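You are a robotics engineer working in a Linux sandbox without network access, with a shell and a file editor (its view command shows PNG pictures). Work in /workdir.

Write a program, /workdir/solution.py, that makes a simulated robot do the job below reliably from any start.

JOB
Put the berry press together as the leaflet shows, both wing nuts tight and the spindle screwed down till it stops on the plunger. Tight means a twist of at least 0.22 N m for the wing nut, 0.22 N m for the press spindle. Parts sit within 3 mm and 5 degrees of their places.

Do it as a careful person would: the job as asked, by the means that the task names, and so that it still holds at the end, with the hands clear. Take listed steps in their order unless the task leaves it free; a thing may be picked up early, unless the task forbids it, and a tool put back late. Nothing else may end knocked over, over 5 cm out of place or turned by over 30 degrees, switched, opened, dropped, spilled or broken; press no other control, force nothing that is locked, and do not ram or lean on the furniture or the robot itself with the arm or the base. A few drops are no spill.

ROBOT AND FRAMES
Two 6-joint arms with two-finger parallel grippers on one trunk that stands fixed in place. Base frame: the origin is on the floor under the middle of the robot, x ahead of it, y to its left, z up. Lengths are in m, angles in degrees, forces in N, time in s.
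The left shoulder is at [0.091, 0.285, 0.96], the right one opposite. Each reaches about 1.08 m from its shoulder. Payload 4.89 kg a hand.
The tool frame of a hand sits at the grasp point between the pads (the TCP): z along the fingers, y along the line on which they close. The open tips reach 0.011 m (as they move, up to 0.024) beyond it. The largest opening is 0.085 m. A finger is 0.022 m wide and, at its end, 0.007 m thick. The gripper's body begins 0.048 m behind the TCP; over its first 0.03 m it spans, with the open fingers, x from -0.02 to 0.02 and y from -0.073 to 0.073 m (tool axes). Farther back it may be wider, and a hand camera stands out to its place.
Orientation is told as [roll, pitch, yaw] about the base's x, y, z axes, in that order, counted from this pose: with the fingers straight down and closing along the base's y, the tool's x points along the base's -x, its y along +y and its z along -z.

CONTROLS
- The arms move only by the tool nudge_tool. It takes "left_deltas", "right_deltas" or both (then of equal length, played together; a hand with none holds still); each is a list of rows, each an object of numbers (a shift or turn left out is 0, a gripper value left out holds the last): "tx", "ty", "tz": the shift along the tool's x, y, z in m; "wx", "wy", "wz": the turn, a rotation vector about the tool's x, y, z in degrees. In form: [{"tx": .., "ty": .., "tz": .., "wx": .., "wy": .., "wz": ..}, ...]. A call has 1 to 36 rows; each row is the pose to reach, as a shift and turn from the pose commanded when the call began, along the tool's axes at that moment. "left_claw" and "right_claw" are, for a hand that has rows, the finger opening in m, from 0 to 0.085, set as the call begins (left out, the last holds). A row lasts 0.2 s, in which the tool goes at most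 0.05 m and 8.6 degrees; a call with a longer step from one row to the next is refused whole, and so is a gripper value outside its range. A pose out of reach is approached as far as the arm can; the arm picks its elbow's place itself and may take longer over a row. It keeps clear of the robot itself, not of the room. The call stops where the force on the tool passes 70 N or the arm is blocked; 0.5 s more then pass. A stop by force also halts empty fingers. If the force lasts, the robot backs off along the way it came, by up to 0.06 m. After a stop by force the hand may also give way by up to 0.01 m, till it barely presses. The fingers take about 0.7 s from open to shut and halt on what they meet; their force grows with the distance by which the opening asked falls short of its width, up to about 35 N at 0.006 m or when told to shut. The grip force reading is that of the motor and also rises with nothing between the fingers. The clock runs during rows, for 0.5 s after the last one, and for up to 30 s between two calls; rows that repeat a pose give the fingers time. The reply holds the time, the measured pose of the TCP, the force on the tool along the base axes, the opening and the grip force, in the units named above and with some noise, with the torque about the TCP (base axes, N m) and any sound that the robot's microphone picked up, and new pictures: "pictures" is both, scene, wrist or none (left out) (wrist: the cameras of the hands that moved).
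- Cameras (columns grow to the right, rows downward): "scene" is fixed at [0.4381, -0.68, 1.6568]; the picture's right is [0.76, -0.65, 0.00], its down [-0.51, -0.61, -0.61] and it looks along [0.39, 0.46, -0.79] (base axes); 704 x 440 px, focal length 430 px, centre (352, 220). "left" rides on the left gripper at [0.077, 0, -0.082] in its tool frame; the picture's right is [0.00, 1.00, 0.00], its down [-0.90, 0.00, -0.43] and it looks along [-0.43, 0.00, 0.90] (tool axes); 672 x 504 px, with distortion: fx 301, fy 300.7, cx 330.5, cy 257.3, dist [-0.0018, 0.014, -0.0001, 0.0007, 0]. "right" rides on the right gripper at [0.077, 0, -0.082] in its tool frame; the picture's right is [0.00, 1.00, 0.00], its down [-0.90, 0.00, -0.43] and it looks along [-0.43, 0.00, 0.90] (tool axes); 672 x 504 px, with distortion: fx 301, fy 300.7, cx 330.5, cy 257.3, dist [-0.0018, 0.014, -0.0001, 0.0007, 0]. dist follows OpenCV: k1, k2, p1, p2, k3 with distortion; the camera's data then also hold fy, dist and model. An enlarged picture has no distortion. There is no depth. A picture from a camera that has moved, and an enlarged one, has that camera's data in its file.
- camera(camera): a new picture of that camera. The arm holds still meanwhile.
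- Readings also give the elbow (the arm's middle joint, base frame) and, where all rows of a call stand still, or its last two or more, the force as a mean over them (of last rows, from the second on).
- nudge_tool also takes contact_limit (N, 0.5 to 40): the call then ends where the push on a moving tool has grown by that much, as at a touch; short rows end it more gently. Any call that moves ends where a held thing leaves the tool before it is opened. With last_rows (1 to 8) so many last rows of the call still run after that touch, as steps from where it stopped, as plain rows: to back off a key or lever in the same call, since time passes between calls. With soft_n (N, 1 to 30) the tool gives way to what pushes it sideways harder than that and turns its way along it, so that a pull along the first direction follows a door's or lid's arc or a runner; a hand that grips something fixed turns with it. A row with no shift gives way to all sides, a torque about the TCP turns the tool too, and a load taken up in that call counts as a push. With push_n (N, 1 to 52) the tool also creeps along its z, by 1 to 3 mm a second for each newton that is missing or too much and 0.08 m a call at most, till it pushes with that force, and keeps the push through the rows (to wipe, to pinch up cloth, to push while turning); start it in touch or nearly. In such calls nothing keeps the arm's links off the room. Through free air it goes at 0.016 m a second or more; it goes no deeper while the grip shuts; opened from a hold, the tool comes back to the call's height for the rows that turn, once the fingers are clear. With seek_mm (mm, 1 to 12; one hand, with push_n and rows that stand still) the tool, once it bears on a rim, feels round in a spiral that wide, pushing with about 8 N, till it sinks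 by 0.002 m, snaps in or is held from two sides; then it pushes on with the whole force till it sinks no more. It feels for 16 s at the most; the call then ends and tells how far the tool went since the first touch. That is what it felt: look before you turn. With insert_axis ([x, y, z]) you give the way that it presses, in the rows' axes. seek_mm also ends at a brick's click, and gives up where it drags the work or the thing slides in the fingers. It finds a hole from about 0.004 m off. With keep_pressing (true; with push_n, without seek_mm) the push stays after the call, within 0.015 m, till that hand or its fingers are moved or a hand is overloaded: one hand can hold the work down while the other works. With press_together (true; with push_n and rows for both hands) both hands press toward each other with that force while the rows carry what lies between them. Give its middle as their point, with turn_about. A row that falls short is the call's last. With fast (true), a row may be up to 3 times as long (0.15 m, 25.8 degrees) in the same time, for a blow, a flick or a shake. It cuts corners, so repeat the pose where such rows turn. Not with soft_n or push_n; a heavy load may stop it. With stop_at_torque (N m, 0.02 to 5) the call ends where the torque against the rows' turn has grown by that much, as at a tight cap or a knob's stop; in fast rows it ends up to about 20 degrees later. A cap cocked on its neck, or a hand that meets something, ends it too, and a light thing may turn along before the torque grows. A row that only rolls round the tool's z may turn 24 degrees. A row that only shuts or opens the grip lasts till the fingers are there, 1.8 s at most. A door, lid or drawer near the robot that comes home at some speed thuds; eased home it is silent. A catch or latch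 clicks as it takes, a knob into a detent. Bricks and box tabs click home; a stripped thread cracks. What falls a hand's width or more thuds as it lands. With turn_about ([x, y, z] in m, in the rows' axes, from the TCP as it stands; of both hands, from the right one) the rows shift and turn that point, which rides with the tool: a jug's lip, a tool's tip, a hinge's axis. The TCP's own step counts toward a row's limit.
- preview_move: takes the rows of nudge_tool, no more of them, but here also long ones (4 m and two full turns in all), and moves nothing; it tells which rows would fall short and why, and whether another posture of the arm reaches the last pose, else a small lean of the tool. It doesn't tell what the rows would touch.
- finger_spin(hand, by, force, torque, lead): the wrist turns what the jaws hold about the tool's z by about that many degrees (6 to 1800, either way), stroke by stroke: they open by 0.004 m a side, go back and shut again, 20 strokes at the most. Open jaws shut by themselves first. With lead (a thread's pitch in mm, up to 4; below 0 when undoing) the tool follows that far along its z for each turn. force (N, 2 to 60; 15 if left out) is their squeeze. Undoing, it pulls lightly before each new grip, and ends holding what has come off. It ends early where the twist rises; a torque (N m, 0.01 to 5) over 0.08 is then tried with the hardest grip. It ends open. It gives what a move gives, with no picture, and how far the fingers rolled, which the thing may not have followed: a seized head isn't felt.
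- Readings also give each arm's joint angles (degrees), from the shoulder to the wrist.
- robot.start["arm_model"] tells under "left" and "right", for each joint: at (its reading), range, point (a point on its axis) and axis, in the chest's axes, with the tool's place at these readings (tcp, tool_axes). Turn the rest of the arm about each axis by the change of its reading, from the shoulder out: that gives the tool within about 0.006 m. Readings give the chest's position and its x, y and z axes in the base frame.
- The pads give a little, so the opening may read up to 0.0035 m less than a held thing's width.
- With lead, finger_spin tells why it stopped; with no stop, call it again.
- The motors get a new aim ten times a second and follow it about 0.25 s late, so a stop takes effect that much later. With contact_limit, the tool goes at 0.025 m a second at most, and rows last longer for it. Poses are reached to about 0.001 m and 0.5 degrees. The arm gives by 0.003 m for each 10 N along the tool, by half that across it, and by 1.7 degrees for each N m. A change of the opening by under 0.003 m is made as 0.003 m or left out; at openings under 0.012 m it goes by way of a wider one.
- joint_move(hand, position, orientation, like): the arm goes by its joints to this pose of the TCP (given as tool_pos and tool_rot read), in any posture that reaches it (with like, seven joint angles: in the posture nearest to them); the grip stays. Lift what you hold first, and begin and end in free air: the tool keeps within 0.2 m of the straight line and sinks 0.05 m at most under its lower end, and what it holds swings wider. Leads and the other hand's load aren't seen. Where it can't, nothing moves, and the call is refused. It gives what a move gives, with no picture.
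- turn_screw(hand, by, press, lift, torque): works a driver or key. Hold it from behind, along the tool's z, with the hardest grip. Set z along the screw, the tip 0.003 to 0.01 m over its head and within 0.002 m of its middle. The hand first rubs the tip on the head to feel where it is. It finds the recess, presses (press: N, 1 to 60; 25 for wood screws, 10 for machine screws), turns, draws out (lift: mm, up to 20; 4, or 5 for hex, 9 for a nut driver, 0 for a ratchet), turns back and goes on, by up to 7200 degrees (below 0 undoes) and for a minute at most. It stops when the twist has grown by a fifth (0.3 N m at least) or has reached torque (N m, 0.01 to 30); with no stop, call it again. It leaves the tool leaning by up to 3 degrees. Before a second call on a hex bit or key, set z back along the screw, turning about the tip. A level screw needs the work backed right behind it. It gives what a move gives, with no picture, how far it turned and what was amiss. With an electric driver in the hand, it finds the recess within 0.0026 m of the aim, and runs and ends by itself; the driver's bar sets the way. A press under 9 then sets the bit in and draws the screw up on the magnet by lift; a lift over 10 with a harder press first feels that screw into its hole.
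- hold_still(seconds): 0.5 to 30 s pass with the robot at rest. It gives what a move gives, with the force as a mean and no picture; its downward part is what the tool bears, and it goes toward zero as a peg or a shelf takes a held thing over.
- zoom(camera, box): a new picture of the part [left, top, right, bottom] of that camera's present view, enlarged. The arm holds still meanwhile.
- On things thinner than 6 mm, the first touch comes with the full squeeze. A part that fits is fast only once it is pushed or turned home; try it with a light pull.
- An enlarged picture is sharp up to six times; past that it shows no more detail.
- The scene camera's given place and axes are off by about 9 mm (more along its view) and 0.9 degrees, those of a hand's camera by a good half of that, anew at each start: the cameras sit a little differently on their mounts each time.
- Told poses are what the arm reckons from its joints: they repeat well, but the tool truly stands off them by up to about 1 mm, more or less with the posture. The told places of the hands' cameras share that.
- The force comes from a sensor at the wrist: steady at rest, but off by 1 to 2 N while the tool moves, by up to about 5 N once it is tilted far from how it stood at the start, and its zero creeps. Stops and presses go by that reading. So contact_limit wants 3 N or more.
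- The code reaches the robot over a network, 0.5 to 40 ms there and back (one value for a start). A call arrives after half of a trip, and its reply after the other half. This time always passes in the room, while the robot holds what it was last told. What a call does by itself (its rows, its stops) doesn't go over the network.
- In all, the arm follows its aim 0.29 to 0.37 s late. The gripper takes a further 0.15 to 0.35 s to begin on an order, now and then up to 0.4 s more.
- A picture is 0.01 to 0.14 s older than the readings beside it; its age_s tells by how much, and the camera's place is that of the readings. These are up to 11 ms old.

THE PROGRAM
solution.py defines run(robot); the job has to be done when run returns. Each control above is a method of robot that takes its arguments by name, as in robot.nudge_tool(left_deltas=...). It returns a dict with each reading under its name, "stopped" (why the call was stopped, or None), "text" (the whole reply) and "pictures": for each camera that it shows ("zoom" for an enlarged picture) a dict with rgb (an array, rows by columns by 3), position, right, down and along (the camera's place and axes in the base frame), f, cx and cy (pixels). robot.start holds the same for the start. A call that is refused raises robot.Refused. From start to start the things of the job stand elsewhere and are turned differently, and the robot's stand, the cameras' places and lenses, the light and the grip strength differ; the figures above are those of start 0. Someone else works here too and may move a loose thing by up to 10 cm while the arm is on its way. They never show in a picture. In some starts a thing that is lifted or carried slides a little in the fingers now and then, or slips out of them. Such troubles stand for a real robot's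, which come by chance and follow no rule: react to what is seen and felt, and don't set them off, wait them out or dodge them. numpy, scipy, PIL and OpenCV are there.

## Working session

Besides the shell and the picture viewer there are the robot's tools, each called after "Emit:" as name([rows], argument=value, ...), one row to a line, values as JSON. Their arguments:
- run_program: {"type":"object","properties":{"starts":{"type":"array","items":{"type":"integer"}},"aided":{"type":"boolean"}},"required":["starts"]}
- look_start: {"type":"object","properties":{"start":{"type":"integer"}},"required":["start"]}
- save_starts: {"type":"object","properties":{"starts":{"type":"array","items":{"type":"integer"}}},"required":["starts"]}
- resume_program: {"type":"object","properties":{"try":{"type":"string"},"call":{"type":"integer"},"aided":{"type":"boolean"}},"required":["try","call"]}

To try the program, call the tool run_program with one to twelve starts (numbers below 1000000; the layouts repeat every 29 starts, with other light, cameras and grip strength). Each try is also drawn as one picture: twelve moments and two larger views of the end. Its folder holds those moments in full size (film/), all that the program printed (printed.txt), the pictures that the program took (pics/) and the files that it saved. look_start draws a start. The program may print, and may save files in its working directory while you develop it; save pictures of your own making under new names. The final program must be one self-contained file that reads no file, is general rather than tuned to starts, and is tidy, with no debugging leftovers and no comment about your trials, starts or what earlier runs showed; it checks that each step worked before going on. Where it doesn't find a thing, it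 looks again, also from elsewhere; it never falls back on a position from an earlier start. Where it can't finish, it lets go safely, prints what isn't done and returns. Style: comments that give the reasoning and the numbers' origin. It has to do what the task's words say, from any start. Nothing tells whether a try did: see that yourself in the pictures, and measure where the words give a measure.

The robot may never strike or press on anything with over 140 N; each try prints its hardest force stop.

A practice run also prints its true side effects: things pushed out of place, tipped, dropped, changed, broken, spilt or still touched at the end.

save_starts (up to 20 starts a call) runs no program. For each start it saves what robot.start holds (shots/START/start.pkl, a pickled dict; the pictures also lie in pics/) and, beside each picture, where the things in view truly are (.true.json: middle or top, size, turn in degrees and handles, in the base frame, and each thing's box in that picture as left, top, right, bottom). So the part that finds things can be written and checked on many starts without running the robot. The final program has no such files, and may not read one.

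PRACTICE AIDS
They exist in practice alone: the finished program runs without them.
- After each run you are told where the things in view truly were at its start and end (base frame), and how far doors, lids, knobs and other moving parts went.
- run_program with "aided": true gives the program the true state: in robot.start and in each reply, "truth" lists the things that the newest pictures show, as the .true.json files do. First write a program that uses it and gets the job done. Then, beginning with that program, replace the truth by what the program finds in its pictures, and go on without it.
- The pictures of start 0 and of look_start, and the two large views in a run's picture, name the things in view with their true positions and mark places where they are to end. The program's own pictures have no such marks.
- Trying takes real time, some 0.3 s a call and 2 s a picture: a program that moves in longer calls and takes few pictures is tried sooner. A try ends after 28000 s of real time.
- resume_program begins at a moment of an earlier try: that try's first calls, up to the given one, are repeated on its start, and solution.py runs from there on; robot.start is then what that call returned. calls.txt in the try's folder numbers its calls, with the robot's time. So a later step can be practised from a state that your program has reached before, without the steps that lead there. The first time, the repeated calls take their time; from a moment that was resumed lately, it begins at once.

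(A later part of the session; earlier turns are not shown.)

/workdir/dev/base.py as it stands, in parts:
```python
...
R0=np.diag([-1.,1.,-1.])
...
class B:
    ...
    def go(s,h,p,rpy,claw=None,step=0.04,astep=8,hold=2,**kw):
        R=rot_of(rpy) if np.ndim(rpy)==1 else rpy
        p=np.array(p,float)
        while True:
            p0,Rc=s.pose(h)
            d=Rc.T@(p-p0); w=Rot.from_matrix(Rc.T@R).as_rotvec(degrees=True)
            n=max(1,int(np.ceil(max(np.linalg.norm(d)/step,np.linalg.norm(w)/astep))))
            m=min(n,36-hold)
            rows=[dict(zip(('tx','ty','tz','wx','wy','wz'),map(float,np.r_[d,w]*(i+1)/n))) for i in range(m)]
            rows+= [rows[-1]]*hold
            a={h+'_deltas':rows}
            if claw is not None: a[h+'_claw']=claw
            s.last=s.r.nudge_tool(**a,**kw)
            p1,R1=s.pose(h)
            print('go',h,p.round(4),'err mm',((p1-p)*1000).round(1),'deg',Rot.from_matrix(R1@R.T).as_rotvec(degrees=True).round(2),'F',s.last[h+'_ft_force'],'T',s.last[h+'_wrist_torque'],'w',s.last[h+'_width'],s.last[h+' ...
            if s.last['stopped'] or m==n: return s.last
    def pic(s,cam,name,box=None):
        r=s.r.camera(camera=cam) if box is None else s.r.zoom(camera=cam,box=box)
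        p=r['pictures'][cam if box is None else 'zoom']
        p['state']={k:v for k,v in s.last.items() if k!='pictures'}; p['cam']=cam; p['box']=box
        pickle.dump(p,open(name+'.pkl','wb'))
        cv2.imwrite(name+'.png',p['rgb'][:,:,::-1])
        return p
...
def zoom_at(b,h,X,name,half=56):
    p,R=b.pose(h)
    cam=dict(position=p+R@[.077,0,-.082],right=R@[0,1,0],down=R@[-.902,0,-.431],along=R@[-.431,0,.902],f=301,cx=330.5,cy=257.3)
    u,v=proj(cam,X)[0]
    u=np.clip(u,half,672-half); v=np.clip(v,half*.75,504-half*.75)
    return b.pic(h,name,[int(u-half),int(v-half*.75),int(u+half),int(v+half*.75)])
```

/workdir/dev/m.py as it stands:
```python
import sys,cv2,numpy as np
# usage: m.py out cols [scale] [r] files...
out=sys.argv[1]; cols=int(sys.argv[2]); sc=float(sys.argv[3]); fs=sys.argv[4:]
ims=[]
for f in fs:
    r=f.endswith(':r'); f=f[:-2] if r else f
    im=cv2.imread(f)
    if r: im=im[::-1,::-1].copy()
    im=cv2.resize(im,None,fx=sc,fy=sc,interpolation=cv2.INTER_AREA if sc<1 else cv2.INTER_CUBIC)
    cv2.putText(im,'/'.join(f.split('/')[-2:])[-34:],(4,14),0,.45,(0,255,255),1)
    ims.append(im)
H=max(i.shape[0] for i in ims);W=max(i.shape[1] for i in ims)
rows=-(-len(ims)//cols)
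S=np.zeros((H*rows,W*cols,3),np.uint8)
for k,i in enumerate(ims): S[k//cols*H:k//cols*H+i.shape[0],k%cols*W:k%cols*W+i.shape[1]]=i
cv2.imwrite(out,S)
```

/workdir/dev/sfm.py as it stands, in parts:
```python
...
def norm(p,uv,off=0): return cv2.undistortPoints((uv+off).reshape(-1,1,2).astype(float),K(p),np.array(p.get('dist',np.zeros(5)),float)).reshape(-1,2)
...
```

```bash
cd /workdir; cat > dev/ef.py <<'E'
import numpy as np, cv2, pickle
from scipy.spatial.transform import Rotation as Rot
from scipy.optimize import least_squares
from scipy.ndimage import map_coordinates
class View:
    def __init__(s,p,mount=None):
        s.p=p; s.rgb=p['rgb']; s.img=cv2.GaussianBlur(p['rgb'].astype('f4'),(0,0),0.9)
        s.c0=np.array(p['position'],float); s.R0=Rot.from_matrix(np.array([p['right'],p['down'],p['along']]).T).as_matrix()
        s.f=np.array([p['f'],p.get('fy',p['f'])]); s.pp=np.array([p['cx'],p['cy']])-.5; s.dist=np.array(p.get('dist',np.zeros(5)),float)
        s.set(np.zeros(6) if mount is None else mount)
    def set(s,m):
        s.c=s.c0+s.R0@m[:3]; s.R=s.R0@Rot.from_rotvec(m[3:6]).as_matrix()
    def proj(s,X):
        c=(np.asarray(X)-s.c)@s.R; x=c[...,0]/c[...,2]; y=c[...,1]/c[...,2]
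        k1,k2,p1,p2,k3=s.dist; r=x*x+y*y; g=1+k1*r+k2*r*r
        return np.stack([x*g+2*p1*x*y+p2*(r+2*x*x),y*g+p1*(r+2*y*y)+2*p2*x*y],-1)*s.f+s.pp
    def ray(s,uv):
        K=np.array([[s.f[0],0,s.pp[0]],[0,s.f[1],s.pp[1]],[0,0,1]])
        n=cv2.undistortPoints(np.array(uv,float).reshape(-1,1,2),K,s.dist).reshape(-1,2)
        return np.c_[n,np.ones(len(n))]@s.R.T
    def on(s,uv,z):
        d=s.ray(uv); return s.c+d*((z-s.c[2])/d[:,2])[:,None]
    def sample(s,uv):
        return cv2.remap(s.img,uv[...,0].astype('f4'),uv[...,1].astype('f4'),cv2.INTER_CUBIC,borderMode=cv2.BORDER_REPLICATE)
def load(f,m=None): return View(pickle.load(open(f,'rb')),m)
def search(v,X,T,rng,pol=None):
    uv=v.proj(X); t=v.proj(X+1e-4*T)-uv; t/=np.linalg.norm(t,axis=1)[:,None]+1e-12; n=np.c_[t[:,1],-t[:,0]]
    s=np.arange(-np.ceil(rng)-1,np.ceil(rng)+1.01,.5)
    prof=sum(v.sample(uv[:,None]+s[None,:,None]*n[:,None]+k*t[:,None]) for k in(-2,0,2))/3
    d=prof[:,2:]-prof[:,:-2]; s=s[1:-1]
    g=np.linalg.norm(d,axis=2)
    if pol is not None: g=np.where(pol[:,None]==0,g,np.maximum(0,d.sum(2)*pol[:,None]/1.7))
    pk=(g[:,1:-1]>=g[:,:-2])&(g[:,1:-1]>g[:,2:])
    sc=np.where(pk,g[:,1:-1]*np.exp(-.5*(s[1:-1]/rng)**2),0); i=sc.argmax(1)+1; a=np.arange(len(X))
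    y0,y1,y2=g[a,i-1],g[a,i],g[a,i+1]; off=s[i]+.25*(y0-y2)/np.minimum(y0-2*y1+y2,-1e-6)
    H,W=v.rgb.shape[:2]
    ok=(sc.max(1)>1.5)&(uv[:,0]>3)&(uv[:,1]>3)&(uv[:,0]<W-4)&(uv[:,1]<H-4)
    return uv+n*off[:,None],n,ok,y1
def fit(views,model,x,scale,rngs=(8,5,3,2,2),prior=None,mount=None):
    """model(x,view)->X,T,pol ; the last 6 of x are the mount if mount"""
    x=np.array(x,float); x0=x.copy(); scale=np.array(scale,float)
    for rng in rngs:
        obs=[]
        for v in views:
            if mount: v.set(x[-6:])
            X,T,pol,vis=model(x,v); q,n,ok,g=search(v,X,T,rng,pol); obs.append((q,n,ok&vis))
        def res(z):
            y=x0+z*scale; out=[]
            for v,(q,n,ok) in zip(views,obs):
                if mount: v.set(y[-6:])
                out.append(((v.proj(model(y,v)[0])-q)*n).sum(1)[ok])
            return np.concatenate(out+[z*.3])
        r=least_squares(res,(x-x0)/scale,loss='cauchy',f_scale=max(.5,rng/4),max_nfev=8,diff_step=None); x=x0+r.x*scale
    e=res(r.x)[:-len(x)]
    return x,np.median(abs(e)),(abs(e)<1).mean(),len(e)
def draw(v,X,name=None,sc=1,col=(0,255,0)):
    im=cv2.resize(v.rgb[:,:,::-1],None,fx=sc,fy=sc,interpolation=cv2.INTER_CUBIC)
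    for u in (v.proj(X)+.5)*sc-.5:
        if 0<=u[0]<im.shape[1]-1 and 0<=u[1]<im.shape[0]-1: im[int(round(u[1])),int(round(u[0]))]=col
    if name: cv2.imwrite(name,im)
    return im
def Rz(a): return np.array([[np.cos(a),-np.sin(a),0],[np.sin(a),np.cos(a),0],[0,0,1]])
def tri(vs,uvs):
    A=np.zeros((3,3));b=np.zeros(3)
    for v,uv in zip(vs,uvs):
        d=v.ray([uv])[0]; d/=np.linalg.norm(d); M=np.eye(3)-np.outer(d,d); A+=M;b+=M@v.c
    return np.linalg.solve(A,b)
def ortho(v,c,z,half,n=600,yaw=0):
    g=(np.arange(n)+.5-n/2)*2*half/n; a,b=np.meshgrid(g,g)
    X=np.stack([a,-b,np.zeros_like(a)],-1)@Rz(yaw).T+[c[0],c[1],z]
    uv=v.proj(X).astype('f4'); return cv2.remap(v.rgb,uv[...,0],uv[...,1],cv2.INTER_CUBIC)
E
cat > dev/g1.py <<'E'
import sys; sys.path.insert(0,'dev')
from ef import *
D='runs/006_start4/'
V=[load(D+f'pz{k}.pkl') for k in range(13)]
v=V[0]; z9=V[9]
s=1/.75
print(tri([V[0],V[9]],[(243*s,(437-380)*s),((745-504)*s,(468-380)*s)]),tri([V[0],V[9]],[(446*s,(560-380)*s),((945-504)*s,(574-380)*s)]),tri([V[0],V[9]],[(76*s,(598-380)*s),((586-504)*s,(608-380)*s)]))
cv2.imwrite('v/a.png',np.hstack([ortho(V[k],[.733,-.0976],.798,.075,750,np.radians(-8)) for k in (0,8)])[:,:,::-1])
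E
python3 dev/g1.py
```

```text
[ 0.68333889 -0.1019342   0.80077402] [ 0.72657804 -0.02649251  0.80158704] [ 0.74013675 -0.16545723  0.803936  ]
```

View /workdir/v/a.png

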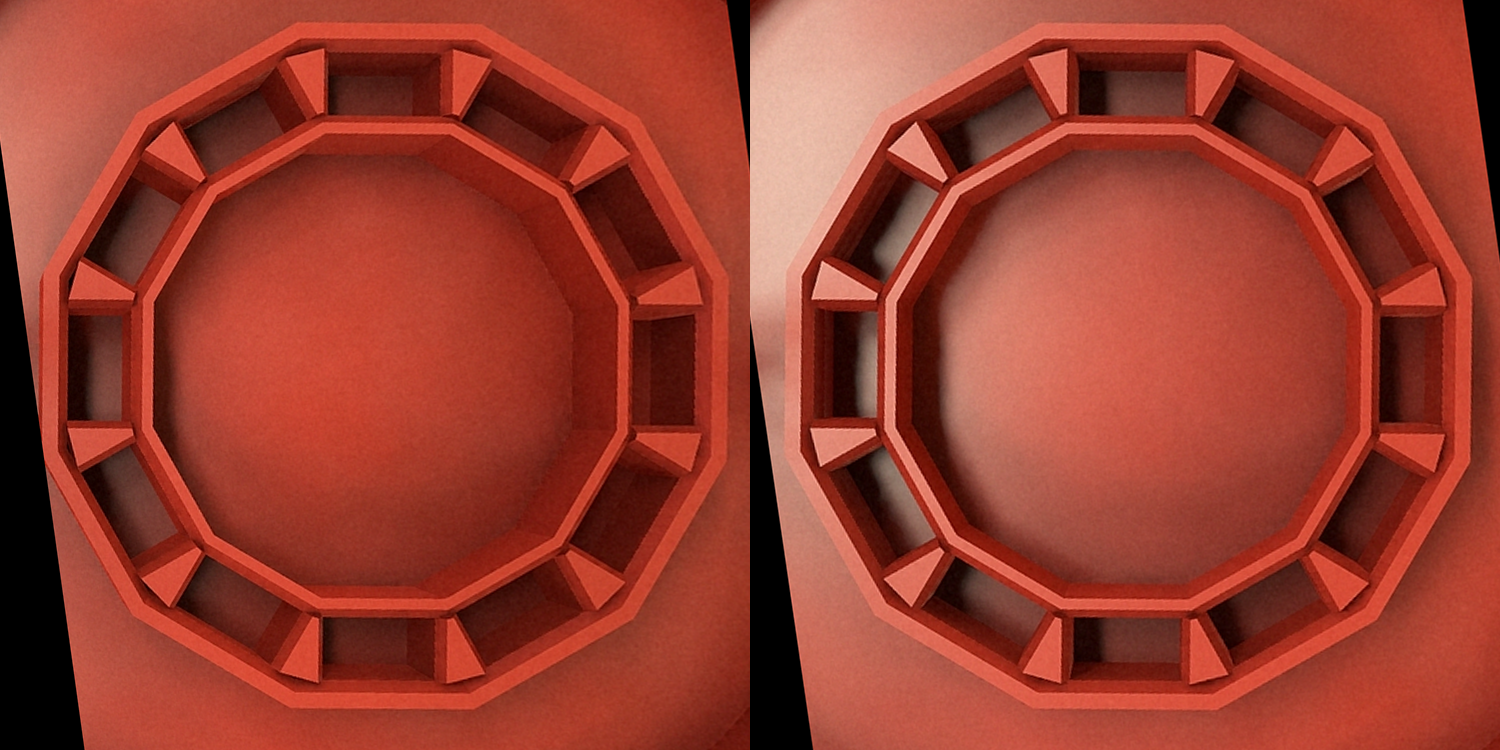

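```bash
cd /workdir; cat > dev/g2.py <<'E'
import sys; sys.path.insert(0,'dev')
from ef import *
D='runs/006_start4/'
V=[load(D+f'pz{k}.pkl') for k in range(13)]
def ring(x,v,G=None):
    a1,a2,a3,a4,w=x[4:9] if G is None else G
    X=[];T=[];pol=[]
    for a,sg in((a1,1),(a2,-1),(a3,1),(a4,-1)):
        for t in np.linspace(-.2,.2,5)*a: X.append([a,t,0]);T.append([0,1,0]);pol.append(sg)
    for r in (.054,.057,.060):
        for sg in(1,-1): X.append([r,sg*w,0]);T.append([sg,0,0]);pol.append(-1)
    Rs=np.array([Rz(x[3]+k*np.pi/6) for k in range(12)])
    X=np.einsum('kij,nj->kni',Rs,np.array(X)).reshape(-1,3)+x[:3]; T=np.einsum('kij,nj->kni',Rs,np.array(T)).reshape(-1,3)
    return X,T,np.tile(pol,12),np.ones(len(X),bool)
if __name__=='__main__':
  for sgn in(1,-1):
    def m(x,v):
        X,T,p,vis=ring(x,v); return X,T,p*sgn,vis
    x=np.r_[.7335,-.0958,.800,np.radians(-8),.0445,.047,.064,.0672,.0128,np.zeros(6)]
    x,med,inl,n=fit(V,m,x,[.003]*3+[.02]+[.001]*5+[.004]*3+[.008]*3,rngs=(12,8,5,3,2,2),mount=True)
    print(sgn,(x*1000).round(2),np.degrees(x[[3,12,13,14]]).round(3),med,inl,n)
    if inl>.5:
        np.save(D+'mount.npy',x[-6:])
        for v in V:
            v.set(x[-6:])
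            y,med,inl,n=fit([v],lambda y,v:m(np.r_[y,x[4:9]],v),x[:4],[.003]*3+[.02],rngs=(4,2,2))
            print(((y-x[:4])*1000).round(2),round(med,2),round(inl,2),n)
        cv2.imwrite('v/a.png',np.hstack([draw(V[k],ring(x,None)[0]) for k in (0,9)]))
E
python3 dev/g2.py
```

```text
1 [ 7.3465e+02 -9.7940e+01  8.0244e+02 -1.4902e+02  4.8350e+01  4.6170e+01
  6.8130e+01  6.4960e+01  1.3580e+01  6.0000e-02 -5.7000e-01 -2.3700e+00
 -4.8400e+00 -5.8900e+00 -1.3700e+00] [-8.538 -0.277 -0.337 -0.078] 0.23910744871551007 0.9724564362001125 3558
[ 0.    0.04 -0.3  -0.21] 0.07 1.0 269
[ 0.05 -0.07 -0.01 -0.25] 0.1 0.99 274
[ 0.04 -0.04  0.19 -0.12] 0.1 0.99 291
[-0.05 -0.13 -0.38  0.21] 0.07 1.0 291
[0.06 0.15 0.11 0.32] 0.11 0.99 277
[ 0.05 -0.12 -0.19  0.03] 0.08 0.99 274
[-0.14 -0.16 -0.27  0.01] 0.06 1.0 264
[-0.05  0.13  0.28 -0.12] 0.05 1.0 265
[-0.03  0.07 -0.15  0.39] 0.05 1.0 277
[-0.34 -0.09  0.26 -1.44] 0.16 0.95 258
[-0.1  -0.03  0.31 -0.08] 0.06 0.98 271
[-0.02  0.07  0.05  0.05] 0.12 0.98 269
[ 0.03 -0.52  0.57 -0.63] 0.16 0.98 288
-1 [ 7.3465e+02 -9.7940e+01  8.0248e+02 -1.4911e+02  4.6140e+01  4.8320e+01
  6.4930e+01  6.8100e+01  1.2770e+01  6.0000e-02 -6.0000e-01 -2.2400e+00
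 -4.8900e+00 -5.8900e+00 -1.4100e+00] [-8.544 -0.28  -0.338 -0.081] 0.22363877286686223 0.9797724399494311 3955
[-0.    0.04 -0.3  -0.11] 0.07 1.0 311
[ 0.05 -0.07 -0.01 -0.05] 0.09 1.0 294
[ 0.03 -0.04  0.19 -0.15] 0.09 1.0 309
[-0.05 -0.13 -0.39  0.07] 0.06 1.0 309
[0.05 0.15 0.1  0.25] 0.1 1.0 302
[ 0.05 -0.12 -0.19 -0.18] 0.07 0.99 312
[-0.13 -0.15 -0.27  0.  ] 0.06 1.0 295
[-0.04  0.13  0.3   0.04] 0.04 1.0 312
[-0.02  0.07 -0.15  0.44] 0.05 1.0 304
[-0.35 -0.09  0.28 -0.89] 0.14 0.96 279
[-0.09 -0.04  0.31 -0.04] 0.06 0.98 309
[-0.02  0.07  0.05  0.23] 0.12 0.97 312
[ 0.02 -0.52  0.56 -0.55] 0.13 1.0 312
```

```bash
cd /workdir; cat >> dev/ef.py <<'E'
def plane(v,o,a,b,ra,rb,res,grid=0.01):
    """picture of plane o+s*a+t*b; s in ra (to the right), t in rb (up); with mm ticks"""
    s=np.arange(ra[0],ra[1],res)+res/2; t=np.arange(rb[1],rb[0],-res)-res/2
    S,Tt=np.meshgrid(s,t); X=np.array(o)+S[...,None]*np.array(a,float)+Tt[...,None]*np.array(b,float)
    uv=v.proj(X).astype('f4'); im=cv2.remap(v.rgb,uv[...,0],uv[...,1],cv2.INTER_CUBIC)[:,:,::-1].copy()
    ov=im.copy()
    for g in np.arange(np.ceil(ra[0]/grid),ra[1]/grid):
        x=int((g*grid-ra[0])/res); cv2.line(ov,(x,0),(x,im.shape[0]),(255,255,0),1); cv2.putText(im,'%d'%round(g*grid*1000),(x+1,10),0,.35,(0,0,0),1);cv2.putText(ov,'%d'%round(g*grid*1000),(x+1,10),0,.35,(0,0,0),1)
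    for g in np.arange(np.ceil(rb[0]/grid),rb[1]/grid):
        y=int((rb[1]-g*grid)/res); cv2.line(ov,(0,y),(im.shape[1],y),(255,255,0),1); cv2.putText(im,'%d'%round(g*grid*1000),(1,y-1),0,.35,(0,0,0),1);cv2.putText(ov,'%d'%round(g*grid*1000),(1,y-1),0,.35,(0,0,0),1)
    return cv2.addWeighted(im,.65,ov,.35,0)
def hs(ims):
    H=max(i.shape[0] for i in ims); return np.hstack([np.pad(i,((0,H-i.shape[0]),(0,4),(0,0))) for i in ims])
def vs(ims):
    W=max(i.shape[1] for i in ims); return np.vstack([np.pad(i,((0,4),(0,W-i.shape[1]),(0,0))) for i in ims])
def circ(c,r,n=48,a0=0,a1=2*np.pi):
    a=np.linspace(a0,a1,n,endpoint=False)
    return np.c_[c[0]+r*np.cos(a),c[1]+r*np.sin(a),np.full(n,c[2])],np.c_[-np.sin(a),np.cos(a),0*a]
E
cat > dev/g3.py <<'E'
import sys; sys.path.insert(0,'dev')
from ef import *
D='runs/006_start4/'; M=np.load(D+'mount.npy'); L=lambda n:load(D+n+'.pkl',M)
c=np.array([.73465,-.09794,0]); a=np.radians(-8.544); u=np.array([np.cos(a),np.sin(a),0]); n=np.array([-u[1],u[0],0]); Z=[0,0,1]
def facing(v,o):
    d=np.array(o)-v.c; d[2]=0; d/=np.linalg.norm(d); return np.array([d[1],-d[0],0])
v=L('post1'); i1=plane(v,c+.1*u,u,Z,(-.015,.015),(.9,.96),.0001,.005)
v=L('post0'); i2=plane(v,c-.1*u,u,Z,(-.015,.015),(.9,.96),.0001,.005)
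v=L('side0'); i3=plane(v,c,u,Z,(-.14,.14),(.73,.97),.0004)
v=L('spz1'); s=1/.75
hub=tri([L('spz0'),L('spz1')],[(448*s,(1075-760)*s),((910-504)*s,(1084-760)*s)]); print('hub top',hub)
hole=tri([L('spz0'),L('spz1')],[(332*s,(889-760)*s),((827-504)*s,(866-760)*s)]); print('screw',hole)
print('pl top',tri([L('plz1'),L('plz1')],[(0,0),(5,5)]))
i4=plane(v,[hub[0],hub[1],0],[0,1,0],Z,(-.06,.03),(.76,.86),.00015,.005)
i5=plane(L('bar0'),[.845,-.457,.754],[np.cos(np.radians(-78)),np.sin(np.radians(-78)),0],[-np.sin(np.radians(-78)),np.cos(np.radians(-78)),0],(-.125,.125),(-.03,.03),.0002)
cv2.imwrite('v/a.png',vs([hs([i1,i2,i3]),hs([i4,plane(L('hoop0'),[.678,-.366,.755],[1,0,0],[0,1,0],(-.08,.08),(-.08,.08),.00025)]),i5]))
E
python3 dev/g3.py
```

```text
hub top [ 0.93007597 -0.40241745  0.84542319]
screw [ 0.91560324 -0.42197551  0.78599904]
pl top [ 0.53571582 -0.58712965  0.95237132]
```

View /workdir/v/a.png

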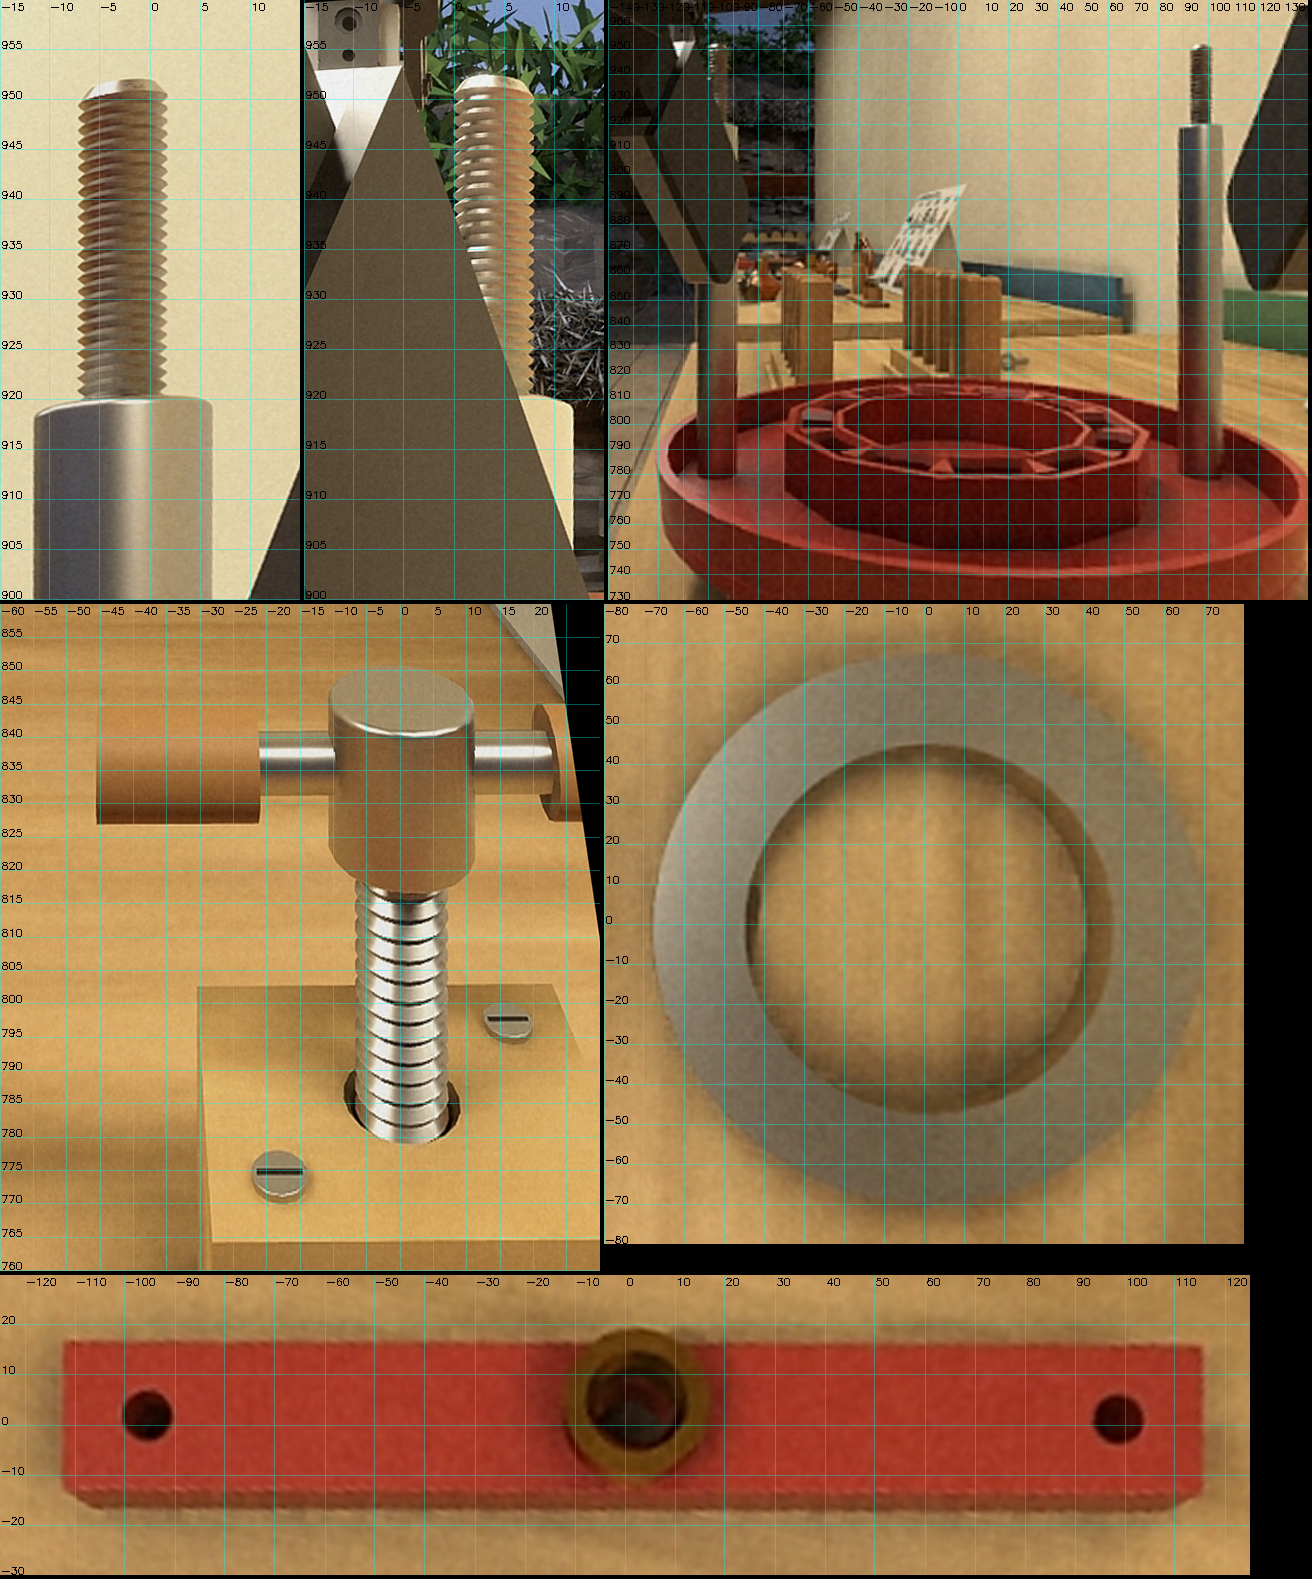

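```bash
cd /workdir; sed -i "s/            print('go',h/            log('go',h/" dev/base.py; cat >> dev/base.py <<'E'
def log(*a):
    with open('log.txt','a') as f: print(*a,file=f)
def nudge(b,h,rows,claw=None,**kw):
    a={h+'_deltas':[dict(zip(('tx','ty','tz','wx','wy','wz'),map(float,r))) for r in rows]}
    if claw is not None: a[h+'_claw']=claw
    t=time.time(); b.last=b.r.nudge_tool(**a,**kw); show(b,h,'nudge %.1fs'%(time.time()-t)); return b.last
def show(b,h,tag=''):
    l=b.last; log(tag,'t',l['t'],l[h+'_tool_pos'],l[h+'_tool_rot'],'F',l[h+'_ft_force'],'T',l[h+'_wrist_torque'],'w',l[h+'_width'],l[h+'_gripper_force'],l['stopped'],{k:v for k,v in l.items() if not k.startswith(('left','right','chest')) and k not in('t','text','pictures','stopped','truth')})
E
cat dev/base.py > solution.py; cat >> solution.py <<'E'
def tcp_from(p):
    R=np.array([p['right'],p['down'],p['along']]).T
    Rc=np.array([[0,1,0],[-.9023,0,-.4311],[-.4311,0,.9023]]).T
    Rt=R@Rc.T
    return (p['position']-Rt@[.077,0,-.082]).round(4),Rot.from_matrix(Rt@R0).as_euler('xyz',degrees=True).round(2)
def run(robot):
    b=B(robot)
    log('start',tcp_from(robot.start['pictures']['right']),robot.start['right_tool_pos'])
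    for d in ([-.05,-.1,0,0,0,20],[0,0,0,0,0,0],[0.0005,0,0,0,0,0],[0.0005,0,0,0,0,0],[0.05,0.05,0,0,0,-20]):
        n=4; nudge(b,'right',[np.array(d)*(i+1)/n for i in range(n)])
        for i in range(3):
            t=time.time(); p=b.pic('right','x'); log('  cam',tcp_from(p),'%.1f'%(time.time()-t))
            b.last=robot.hold_still(seconds=0.5); show(b,'right','  hold')
    log(b.last['text'])
    # gripper shape
    b.go('left',[0.60,0.10,1.05],[0,0,0])
    b.go('right',[0.60,-0.3,1.12],[0,0,0])
    b.go('right',[0.60,-0.22,1.12],[0,-64.5,90])
    b.pic('right','gx_open')
    b.go('left',[0.60,0.10,1.05],[0,0,90]); b.pic('right','gy_open')
    b.go('left',[0.60,0.10,1.05],[0,0,90],claw=0.03,hold=6); b.pic('right','gy_30');zoom_at(b,'right',[.6,.1,1.08],'gyz_30',100)
    b.go('left',[0.60,0.10,1.05],[0,0,90],claw=0.012,hold=6); b.pic('right','gy_12')
    b.go('left',[0.60,0.10,1.05],[0,0,0]); b.pic('right','gx_12'); b.pic('left','l12')
    b.go('left',[0.60,0.10,1.05],[0,0,0],claw=.085,hold=6)
    b.go('right',[0.55,-0.4,1.12],[0,0,0])
    c=np.array([0.733,-0.098,0.0])
    for k,(dx,dy,z,rpy) in enumerate([(0,0,1.0,[0,0,0]),(0,0,1.0,[0,0,-90]),(0,0,1.0,[0,0,-180]),(0,0,1.0,[0,0,-60]),(0,0.05,1.0,[-25,0,0]),(0,0.03,1.0,[0,0,90])]):
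        b.go('left',c+[dx,dy,z],rpy,hold=4)
        zoom_at(b,'left',c+[0,0,0.79],f'pz{k}',100)
    b.go('left',[0.85,0.1,1.0],[0,0,0]); b.pic('left','over')
    for k,(p,rpy) in enumerate([([.9,.07,.87],[0,0,0]),([.88,.07,.87],[0,0,-90]),([.88,.13,.88],[0,-30,-90])]):
        b.go('left',p,rpy,hold=4); b.pic('left',f'n{k}'); zoom_at(b,'left',[.89,.085,.75],f'nz{k}',56)
    b.go('left',[.72,.2,.95],[0,0,0])
    for k,(p,rpy) in enumerate([([.72,.3,.88],[0,0,0]),([.66,.3,.88],[0,-25,0]),([.7,.34,.88],[0,-25,-90])]):
        b.go('left',p,rpy,hold=4); b.pic('left',f'r{k}'); zoom_at(b,'left',[.7,.3,.78],f'rz{k}',90)
E
```

```text
(no output)
```

Emit:
run_program(starts=[4])

```text
start 4: the program ran to its end; ended at 96 s after 84 calls; force stops 0; side effects: none; picture: runs/007_start4/film.png
truly, at the start (base frame, m): press pan middle [0.731, -0.112, 0.846], turned -8.0 degrees; oak stave middle [0.7, 0.3, 0.798], turned -90.0 degrees; oak stave middle [0.7, 0.262, 0.798], turned -90.0 degrees; oak stave middle [0.7, 0.224, 0.798], turned -90.0 degrees; oak stave middle [0.7, 0.186, 0.798], turned -90.0 degrees; oak stave middle [0.7, 0.148, 0.798], turned -90.0 degrees; oak stave middle [0.7, 0.11, 0.798], turned -90.0 degrees; oak stave middle [0.82, 0.3, 0.798], turned -90.0 degrees; oak stave middle [0.82, 0.262, 0.798], turned -90.0 degrees; oak stave middle [0.82, 0.224, 0.798], turned -90.0 degrees; oak stave middle [0.82, 0.186, 0.798], turned -90.0 degrees; oak stave middle [0.82, 0.148, 0.798], turned -90.0 degrees; oak stave middle [0.82, 0.11, 0.798], turned -90.0 degrees; wooden plunger middle [0.725, -0.587, 0.798], turned 3.0 degrees; top hoop middle [0.678, -0.366, 0.747], turned -110.0 degrees; crossbar middle [0.845, -0.457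, 0.753], turned -78.0 degrees
truly, at the end (base frame, m): press pan middle [0.731, -0.112, 0.846], turned -8.0 degrees; oak stave middle [0.7, 0.3, 0.798], turned -90.0 degrees; oak stave middle [0.7, 0.262, 0.798], turned -90.0 degrees; oak stave middle [0.7, 0.224, 0.798], turned -90.0 degrees; oak stave middle [0.7, 0.186, 0.798], turned -90.0 degrees; oak stave middle [0.7, 0.148, 0.798], turned -90.0 degrees; oak stave middle [0.7, 0.11, 0.798], turned -90.0 degrees; oak stave middle [0.82, 0.3, 0.798], turned -90.0 degrees; oak stave middle [0.82, 0.262, 0.798], turned -90.0 degrees; oak stave middle [0.82, 0.224, 0.798], turned -90.0 degrees; oak stave middle [0.82, 0.186, 0.798], turned -90.0 degrees; oak stave middle [0.82, 0.148, 0.798], turned -90.0 degrees; oak stave middle [0.82, 0.11, 0.798], turned -90.0 degrees; wooden plunger middle [0.725, -0.587, 0.798], turned 3.0 degrees; top hoop middle [0.678, -0.366, 0.747], turned -110.0 degrees; crossbar middle [0.845, -0.457, 0.753], turned -78.0 degrees
```

```bash
cd /workdir; D=runs/007_start4; head -40 $D/log.txt | cut -c1-150; python3 dev/m.py v/a.png 4 0.55 $D/g?_*.png $D/gyz_30.png $D/l12.png $D/over.png $D/nz?.png $D/n0.png $D/rz?.png $D/r0.png
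```

```text
start (array([ 0.5479, -0.126 ,  1.0696]), array([ 0.15, -0.04, -0.07])) [0.5471, -0.1257, 1.0702]
nudge 0.8s t 1.5 [0.5966, -0.2265, 1.0702] [0.0, -0.1, -20.2] F [-0.3, -0.5, 0.8] T [0.04, -0.03, 0.02] w 0.0853 0.0 None {}
  cam (array([ 0.5976, -0.2267,  1.0698]), array([  0.1 ,  -0.  , -20.18])) 0.7
  hold t 2.6 [0.5965, -0.2262, 1.0701] [-0.1, -0.1, -20.1] F [-0.5, -0.3, 0.7] T [0.03, -0.05, 0.02] w 0.0853 0.1 None {}
  cam (array([ 0.5975, -0.2263,  1.0697]), array([  0.03,  -0.07, -20.14])) 0.6
  hold t 3.6 [0.5965, -0.2262, 1.0701] [-0.1, -0.1, -20.1] F [-0.5, -0.4, 0.7] T [0.04, -0.06, 0.03] w 0.0853 0.0 None {}
  cam (array([ 0.5975, -0.2263,  1.0697]), array([  0.03,  -0.06, -20.14])) 0.6
  hold t 4.7 [0.5965, -0.2262, 1.0701] [-0.1, -0.1, -20.1] F [-0.5, -0.4, 1.0] T [0.04, -0.06, 0.02] w 0.0853 0.2 None {}
nudge 0.7s t 6.2 [0.5965, -0.2262, 1.0701] [-0.1, -0.1, -20.1] F [-0.5, -0.5, 0.8] T [0.05, -0.05, 0.02] w 0.0853 0.1 None {}
  cam (array([ 0.5975, -0.2263,  1.0697]), array([  0.03,  -0.07, -20.14])) 0.7
  hold t 7.2 [0.5965, -0.2262, 1.0701] [-0.1, -0.1, -20.1] F [-0.4, -0.7, 0.9] T [0.09, -0.03, 0.01] w 0.0853 0.0 None {}
  cam (array([ 0.5975, -0.2263,  1.0697]), array([  0.03,  -0.06, -20.14])) 0.5
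  hold t 8.3 [0.5965, -0.2262, 1.0701] [-0.1, -0.1, -20.1] F [-0.5, -0.5, 0.8] T [0.05, -0.06, 0.02] w 0.0853 0.1 None {}
  cam (array([ 0.5975, -0.2263,  1.0697]), array([  0.03,  -0.07, -20.14])) 0.5
  hold t 9.3 [0.5965, -0.2262, 1.0701] [-0.1, -0.1, -20.1] F [-0.4, -0.5, 0.7] T [0.05, -0.04, 0.01] w 0.0853 0.0 None {}
nudge 0.8s t 10.8 [0.5965, -0.2262, 1.0701] [-0.1, -0.1, -20.1] F [-0.6, -0.5, 0.8] T [0.07, -0.06, 0.0] w 0.0853 0.1 None {}
  cam (array([ 0.5975, -0.2263,  1.0697]), array([  0.03,  -0.07, -20.14])) 0.6
  hold t 11.8 [0.5965, -0.2262, 1.0701] [-0.1, -0.1, -20.1] F [-0.7, -0.5, 0.8] T [0.05, -0.1, 0.02] w 0.0853 0.1 None {}
  cam (array([ 0.5975, -0.2263,  1.0697]), array([  0.03,  -0.07, -20.13])) 0.7
  hold t 12.9 [0.5965, -0.2262, 1.0701] [-0.1, -0.1, -20.1] F [-0.5, -0.2, 1.1] T [0.02, -0.05, 0.01] w 0.0853 0.0 None {}
  cam (array([ 0.5974, -0.2263,  1.0697]), array([  0.03,  -0.06, -20.14])) 0.6
  hold t 14.0 [0.5965, -0.2262, 1.0701] [-0.1, -0.1, -20.1] F [-0.9, -0.5, 0.8] T [0.06, -0.12, 0.01] w 0.0853 0.2 None {}
nudge 0.8s t 15.4 [0.5957, -0.2254, 1.0702] [-0.1, -0.1, -20.1] F [-0.1, 0.1, 1.5] T [0.0, -0.01, 0.01] w 0.0853 0.1 None {}
  cam (array([ 0.5965, -0.2258,  1.0695]), array([  0.03,  -0.07, -20.13])) 0.6
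  hold t 16.5 [0.5958, -0.2255, 1.0701] [-0.1, -0.1, -20.1] F [-0.2, -0.1, 1.4] T [0.01, -0.03, 0.01] w 0.0853 0.0 None {}
  cam (array([ 0.5966, -0.2258,  1.0694]), array([  0.03,  -0.06, -20.13])) 0.6
  hold t 17.6 [0.5958, -0.2255, 1.0701] [-0.1, -0.1, -20.1] F [-0.5, 0.1, 1.8] T [-0.01, -0.06, 0.01] w 0.0853 0.0 None {}
  cam (array([ 0.5965, -0.2258,  1.0695]), array([  0.03,  -0.06, -20.13])) 0.6
  hold t 18.6 [0.5958, -0.2254, 1.0701] [-0.1, -0.1, -20.1] F [0.0, 0.0, 1.5] T [0.0, 0.02, 0.01] w 0.0853 0.0 None {}
nudge 0.8s t 20.1 [0.5659, -0.1613, 1.0699] [0.0, -0.1, 0.0] F [0.0, -0.6, -0.2] T [0.1, 0.01, 0.01] w 0.0853 0.1 None {}
  cam (array([ 0.5665, -0.1617,  1.0694]), array([ 0.07, -0.1 , -0.01])) 0.6
  hold t 21.1 [0.5659, -0.1614, 1.0699] [0.0, -0.1, 0.0] F [0.3, -0.5, -0.1] T [0.08, 0.06, 0.02] w 0.0853 0.1 None {}
  cam (array([ 0.5666, -0.1618,  1.0694]), array([ 0.1 , -0.08, -0.04])) 0.6
  hold t 22.2 [0.5659, -0.1614, 1.0699] [0.0, -0.1, 0.0] F [0.0, -0.9, -0.2] T [0.13, 0.02, 0.02] w 0.0853 0.0 None {}
  cam (array([ 0.5666, -0.1618,  1.0694]), array([ 0.1 , -0.08, -0.03])) 0.6
  hold t 23.2 [0.5659, -0.1614, 1.0699] [0.0, -0.1, 0.0] F [0.0, -0.7, -0.2] T [0.1, 0.02, 0.01] w 0.0853 0.1 None {}
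t: 23.2
left_tool_pos: [0.5947, 0.354, 1.0488]
left_tool_rot: [-0.1, 0.1, -0.1]
left_ft_force: [0.2, -0.1, 0.0]
```

View /workdir/v/a.png

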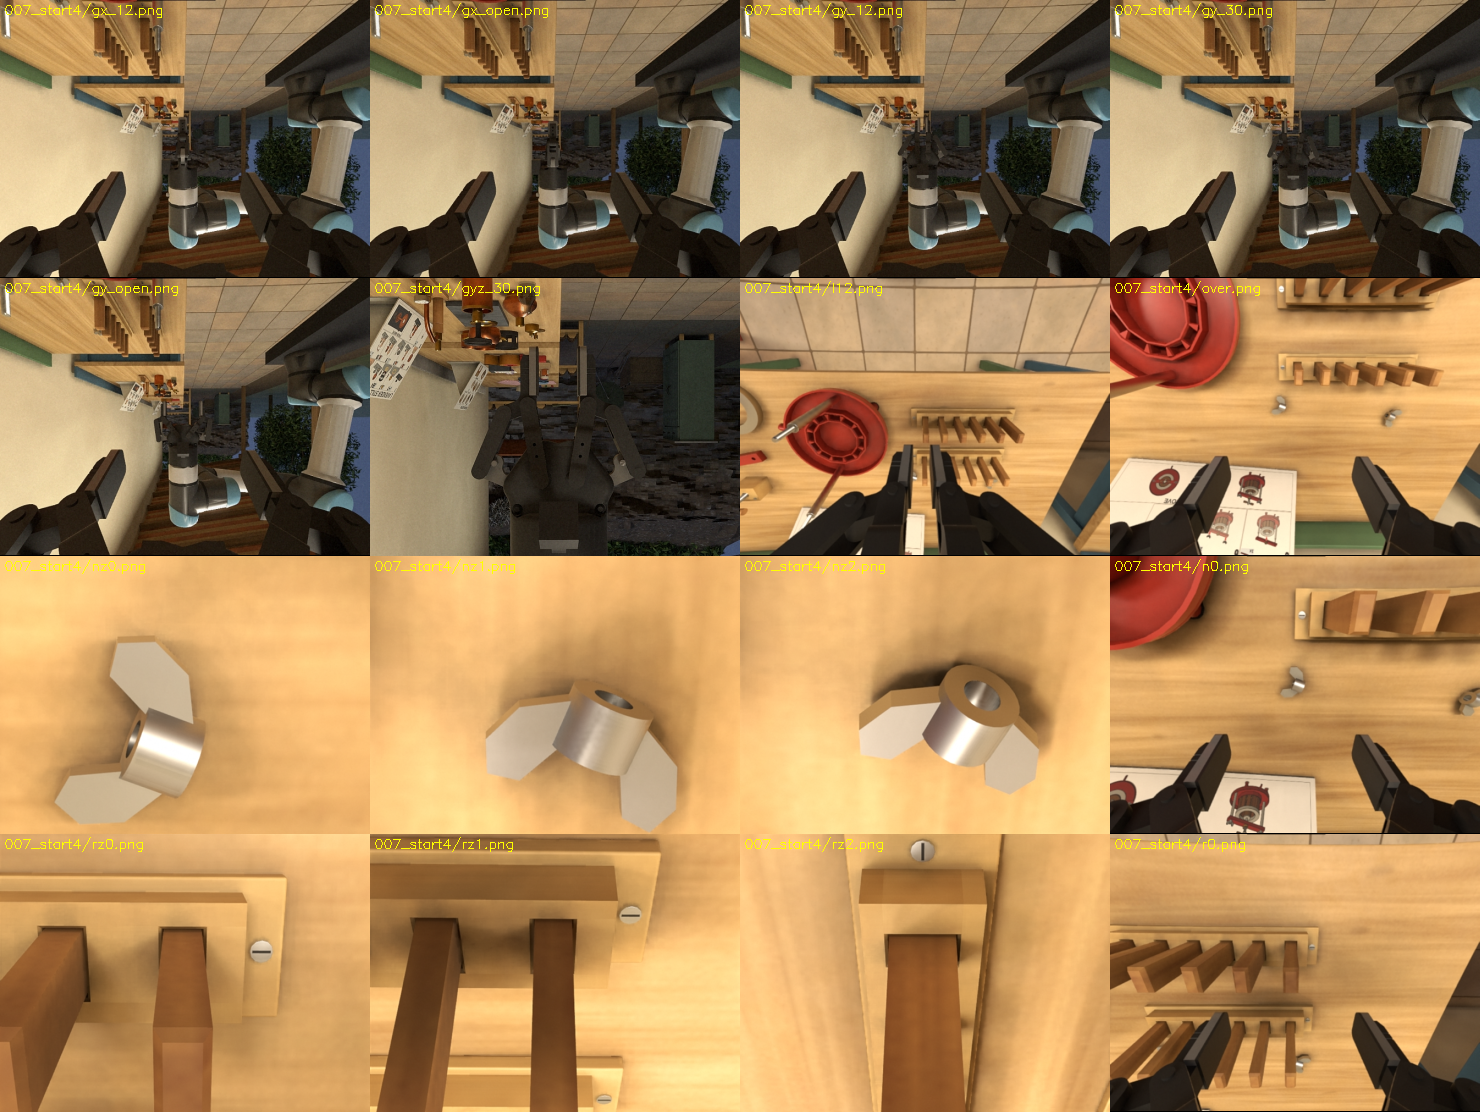

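```bash
cd /workdir; cat > dev/g4.py <<'E'
import sys,glob; sys.path.insert(0,'dev')
from ef import *
from g2 import ring
np.set_printoptions(suppress=True,precision=4,linewidth=150)
# told camera place against the tool reading
for D in ('runs/005_start0','runs/006_start4','runs/007_start4'):
  for h in('left','right'):
    A=[];b=[];Rm=[]
    for f in glob.glob(D+'/*.pkl'):
        p=pickle.load(open(f,'rb'))
        if p.get('cam')!=h: continue
        v=View(p); st=p['state']; A.append(np.c_[v.R0,np.eye(3)]); b.append(v.c0-st[h+'_tool_pos'])
        Rt=Rot.from_euler('xyz',st[h+'_tool_rot'],degrees=True).as_matrix()@np.diag([-1,1,-1.]); Rm.append(Rt.T@v.R0)
    if len(A)<5: continue
    A=np.vstack(A);b=np.concatenate(b); x=np.linalg.lstsq(A,b,rcond=None)[0]; Rm=Rot.from_matrix(np.array(Rm)).mean().as_matrix()
    print(D,h,len(b)//3,'mount in tool',Rm@x[:3]*1000,'world',x[3:]*1000,'rms',(A@x-b).reshape(-1,3).std(0)*1000,Rm[:,2])
D='runs/007_start4/'
V=[load(D+f'pz{k}.pkl') for k in range(6)]
G=[.04615,.0483,.06495,.0681,.0128]
def m(x,v):
    X,T,p,vis=ring(x,v,G); return X,T,-p,vis
x=np.r_[.7335,-.0978,.802,np.radians(-8.5),np.zeros(6)]
x,med,inl,n=fit(V,m,x,[.003]*3+[.02]+[.004]*3+[.008]*3,rngs=(20,12,8,5,3,2,2),mount=True)
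print((x*1000).round(2),med,inl); np.save(D+'mountL.npy',x[-6:]); M=x[-6:]
L=lambda n:load(D+n+'.pkl',M)
cv2.imwrite('v/a.png',vs([hs([L('nz0').rgb[:,:,::-1],L('nz1').rgb[:,:,::-1]]),hs([L('nz2').rgb[:,:,::-1],L('rz0').rgb[:,:,::-1]]),hs([L('rz1').rgb[:,:,::-1],L('rz2').rgb[:,:,::-1]])]))
E
python3 dev/g4.py
```

```text
runs/006_start4 right 54 mount in tool [ 76.8831  -0.096  -81.5655] world [ 0.6957 -0.1828 -0.0673] rms [0.1446 0.1564 0.2149] [-0.4309  0.0002  0.9024]
runs/007_start4 left 20 mount in tool [ 76.8804  -0.0969 -81.5527] world [ 0.403  -0.0115  0.7083] rms [0.1334 0.1651 0.1393] [-0.4299  0.0007  0.9029]
runs/007_start4 right 7 mount in tool [217.1974 139.3259 140.2885] world [ 140.615  -140.2793  221.4932] rms [0.043  0.0355 0.0084] [-0.432  -0.0002  0.9019]
[ 732.72  -96.79  803.   -142.39   -1.57   -2.17    3.31   -0.14   10.66   -5.74] 0.3059782107559438 0.9716035634743875
```

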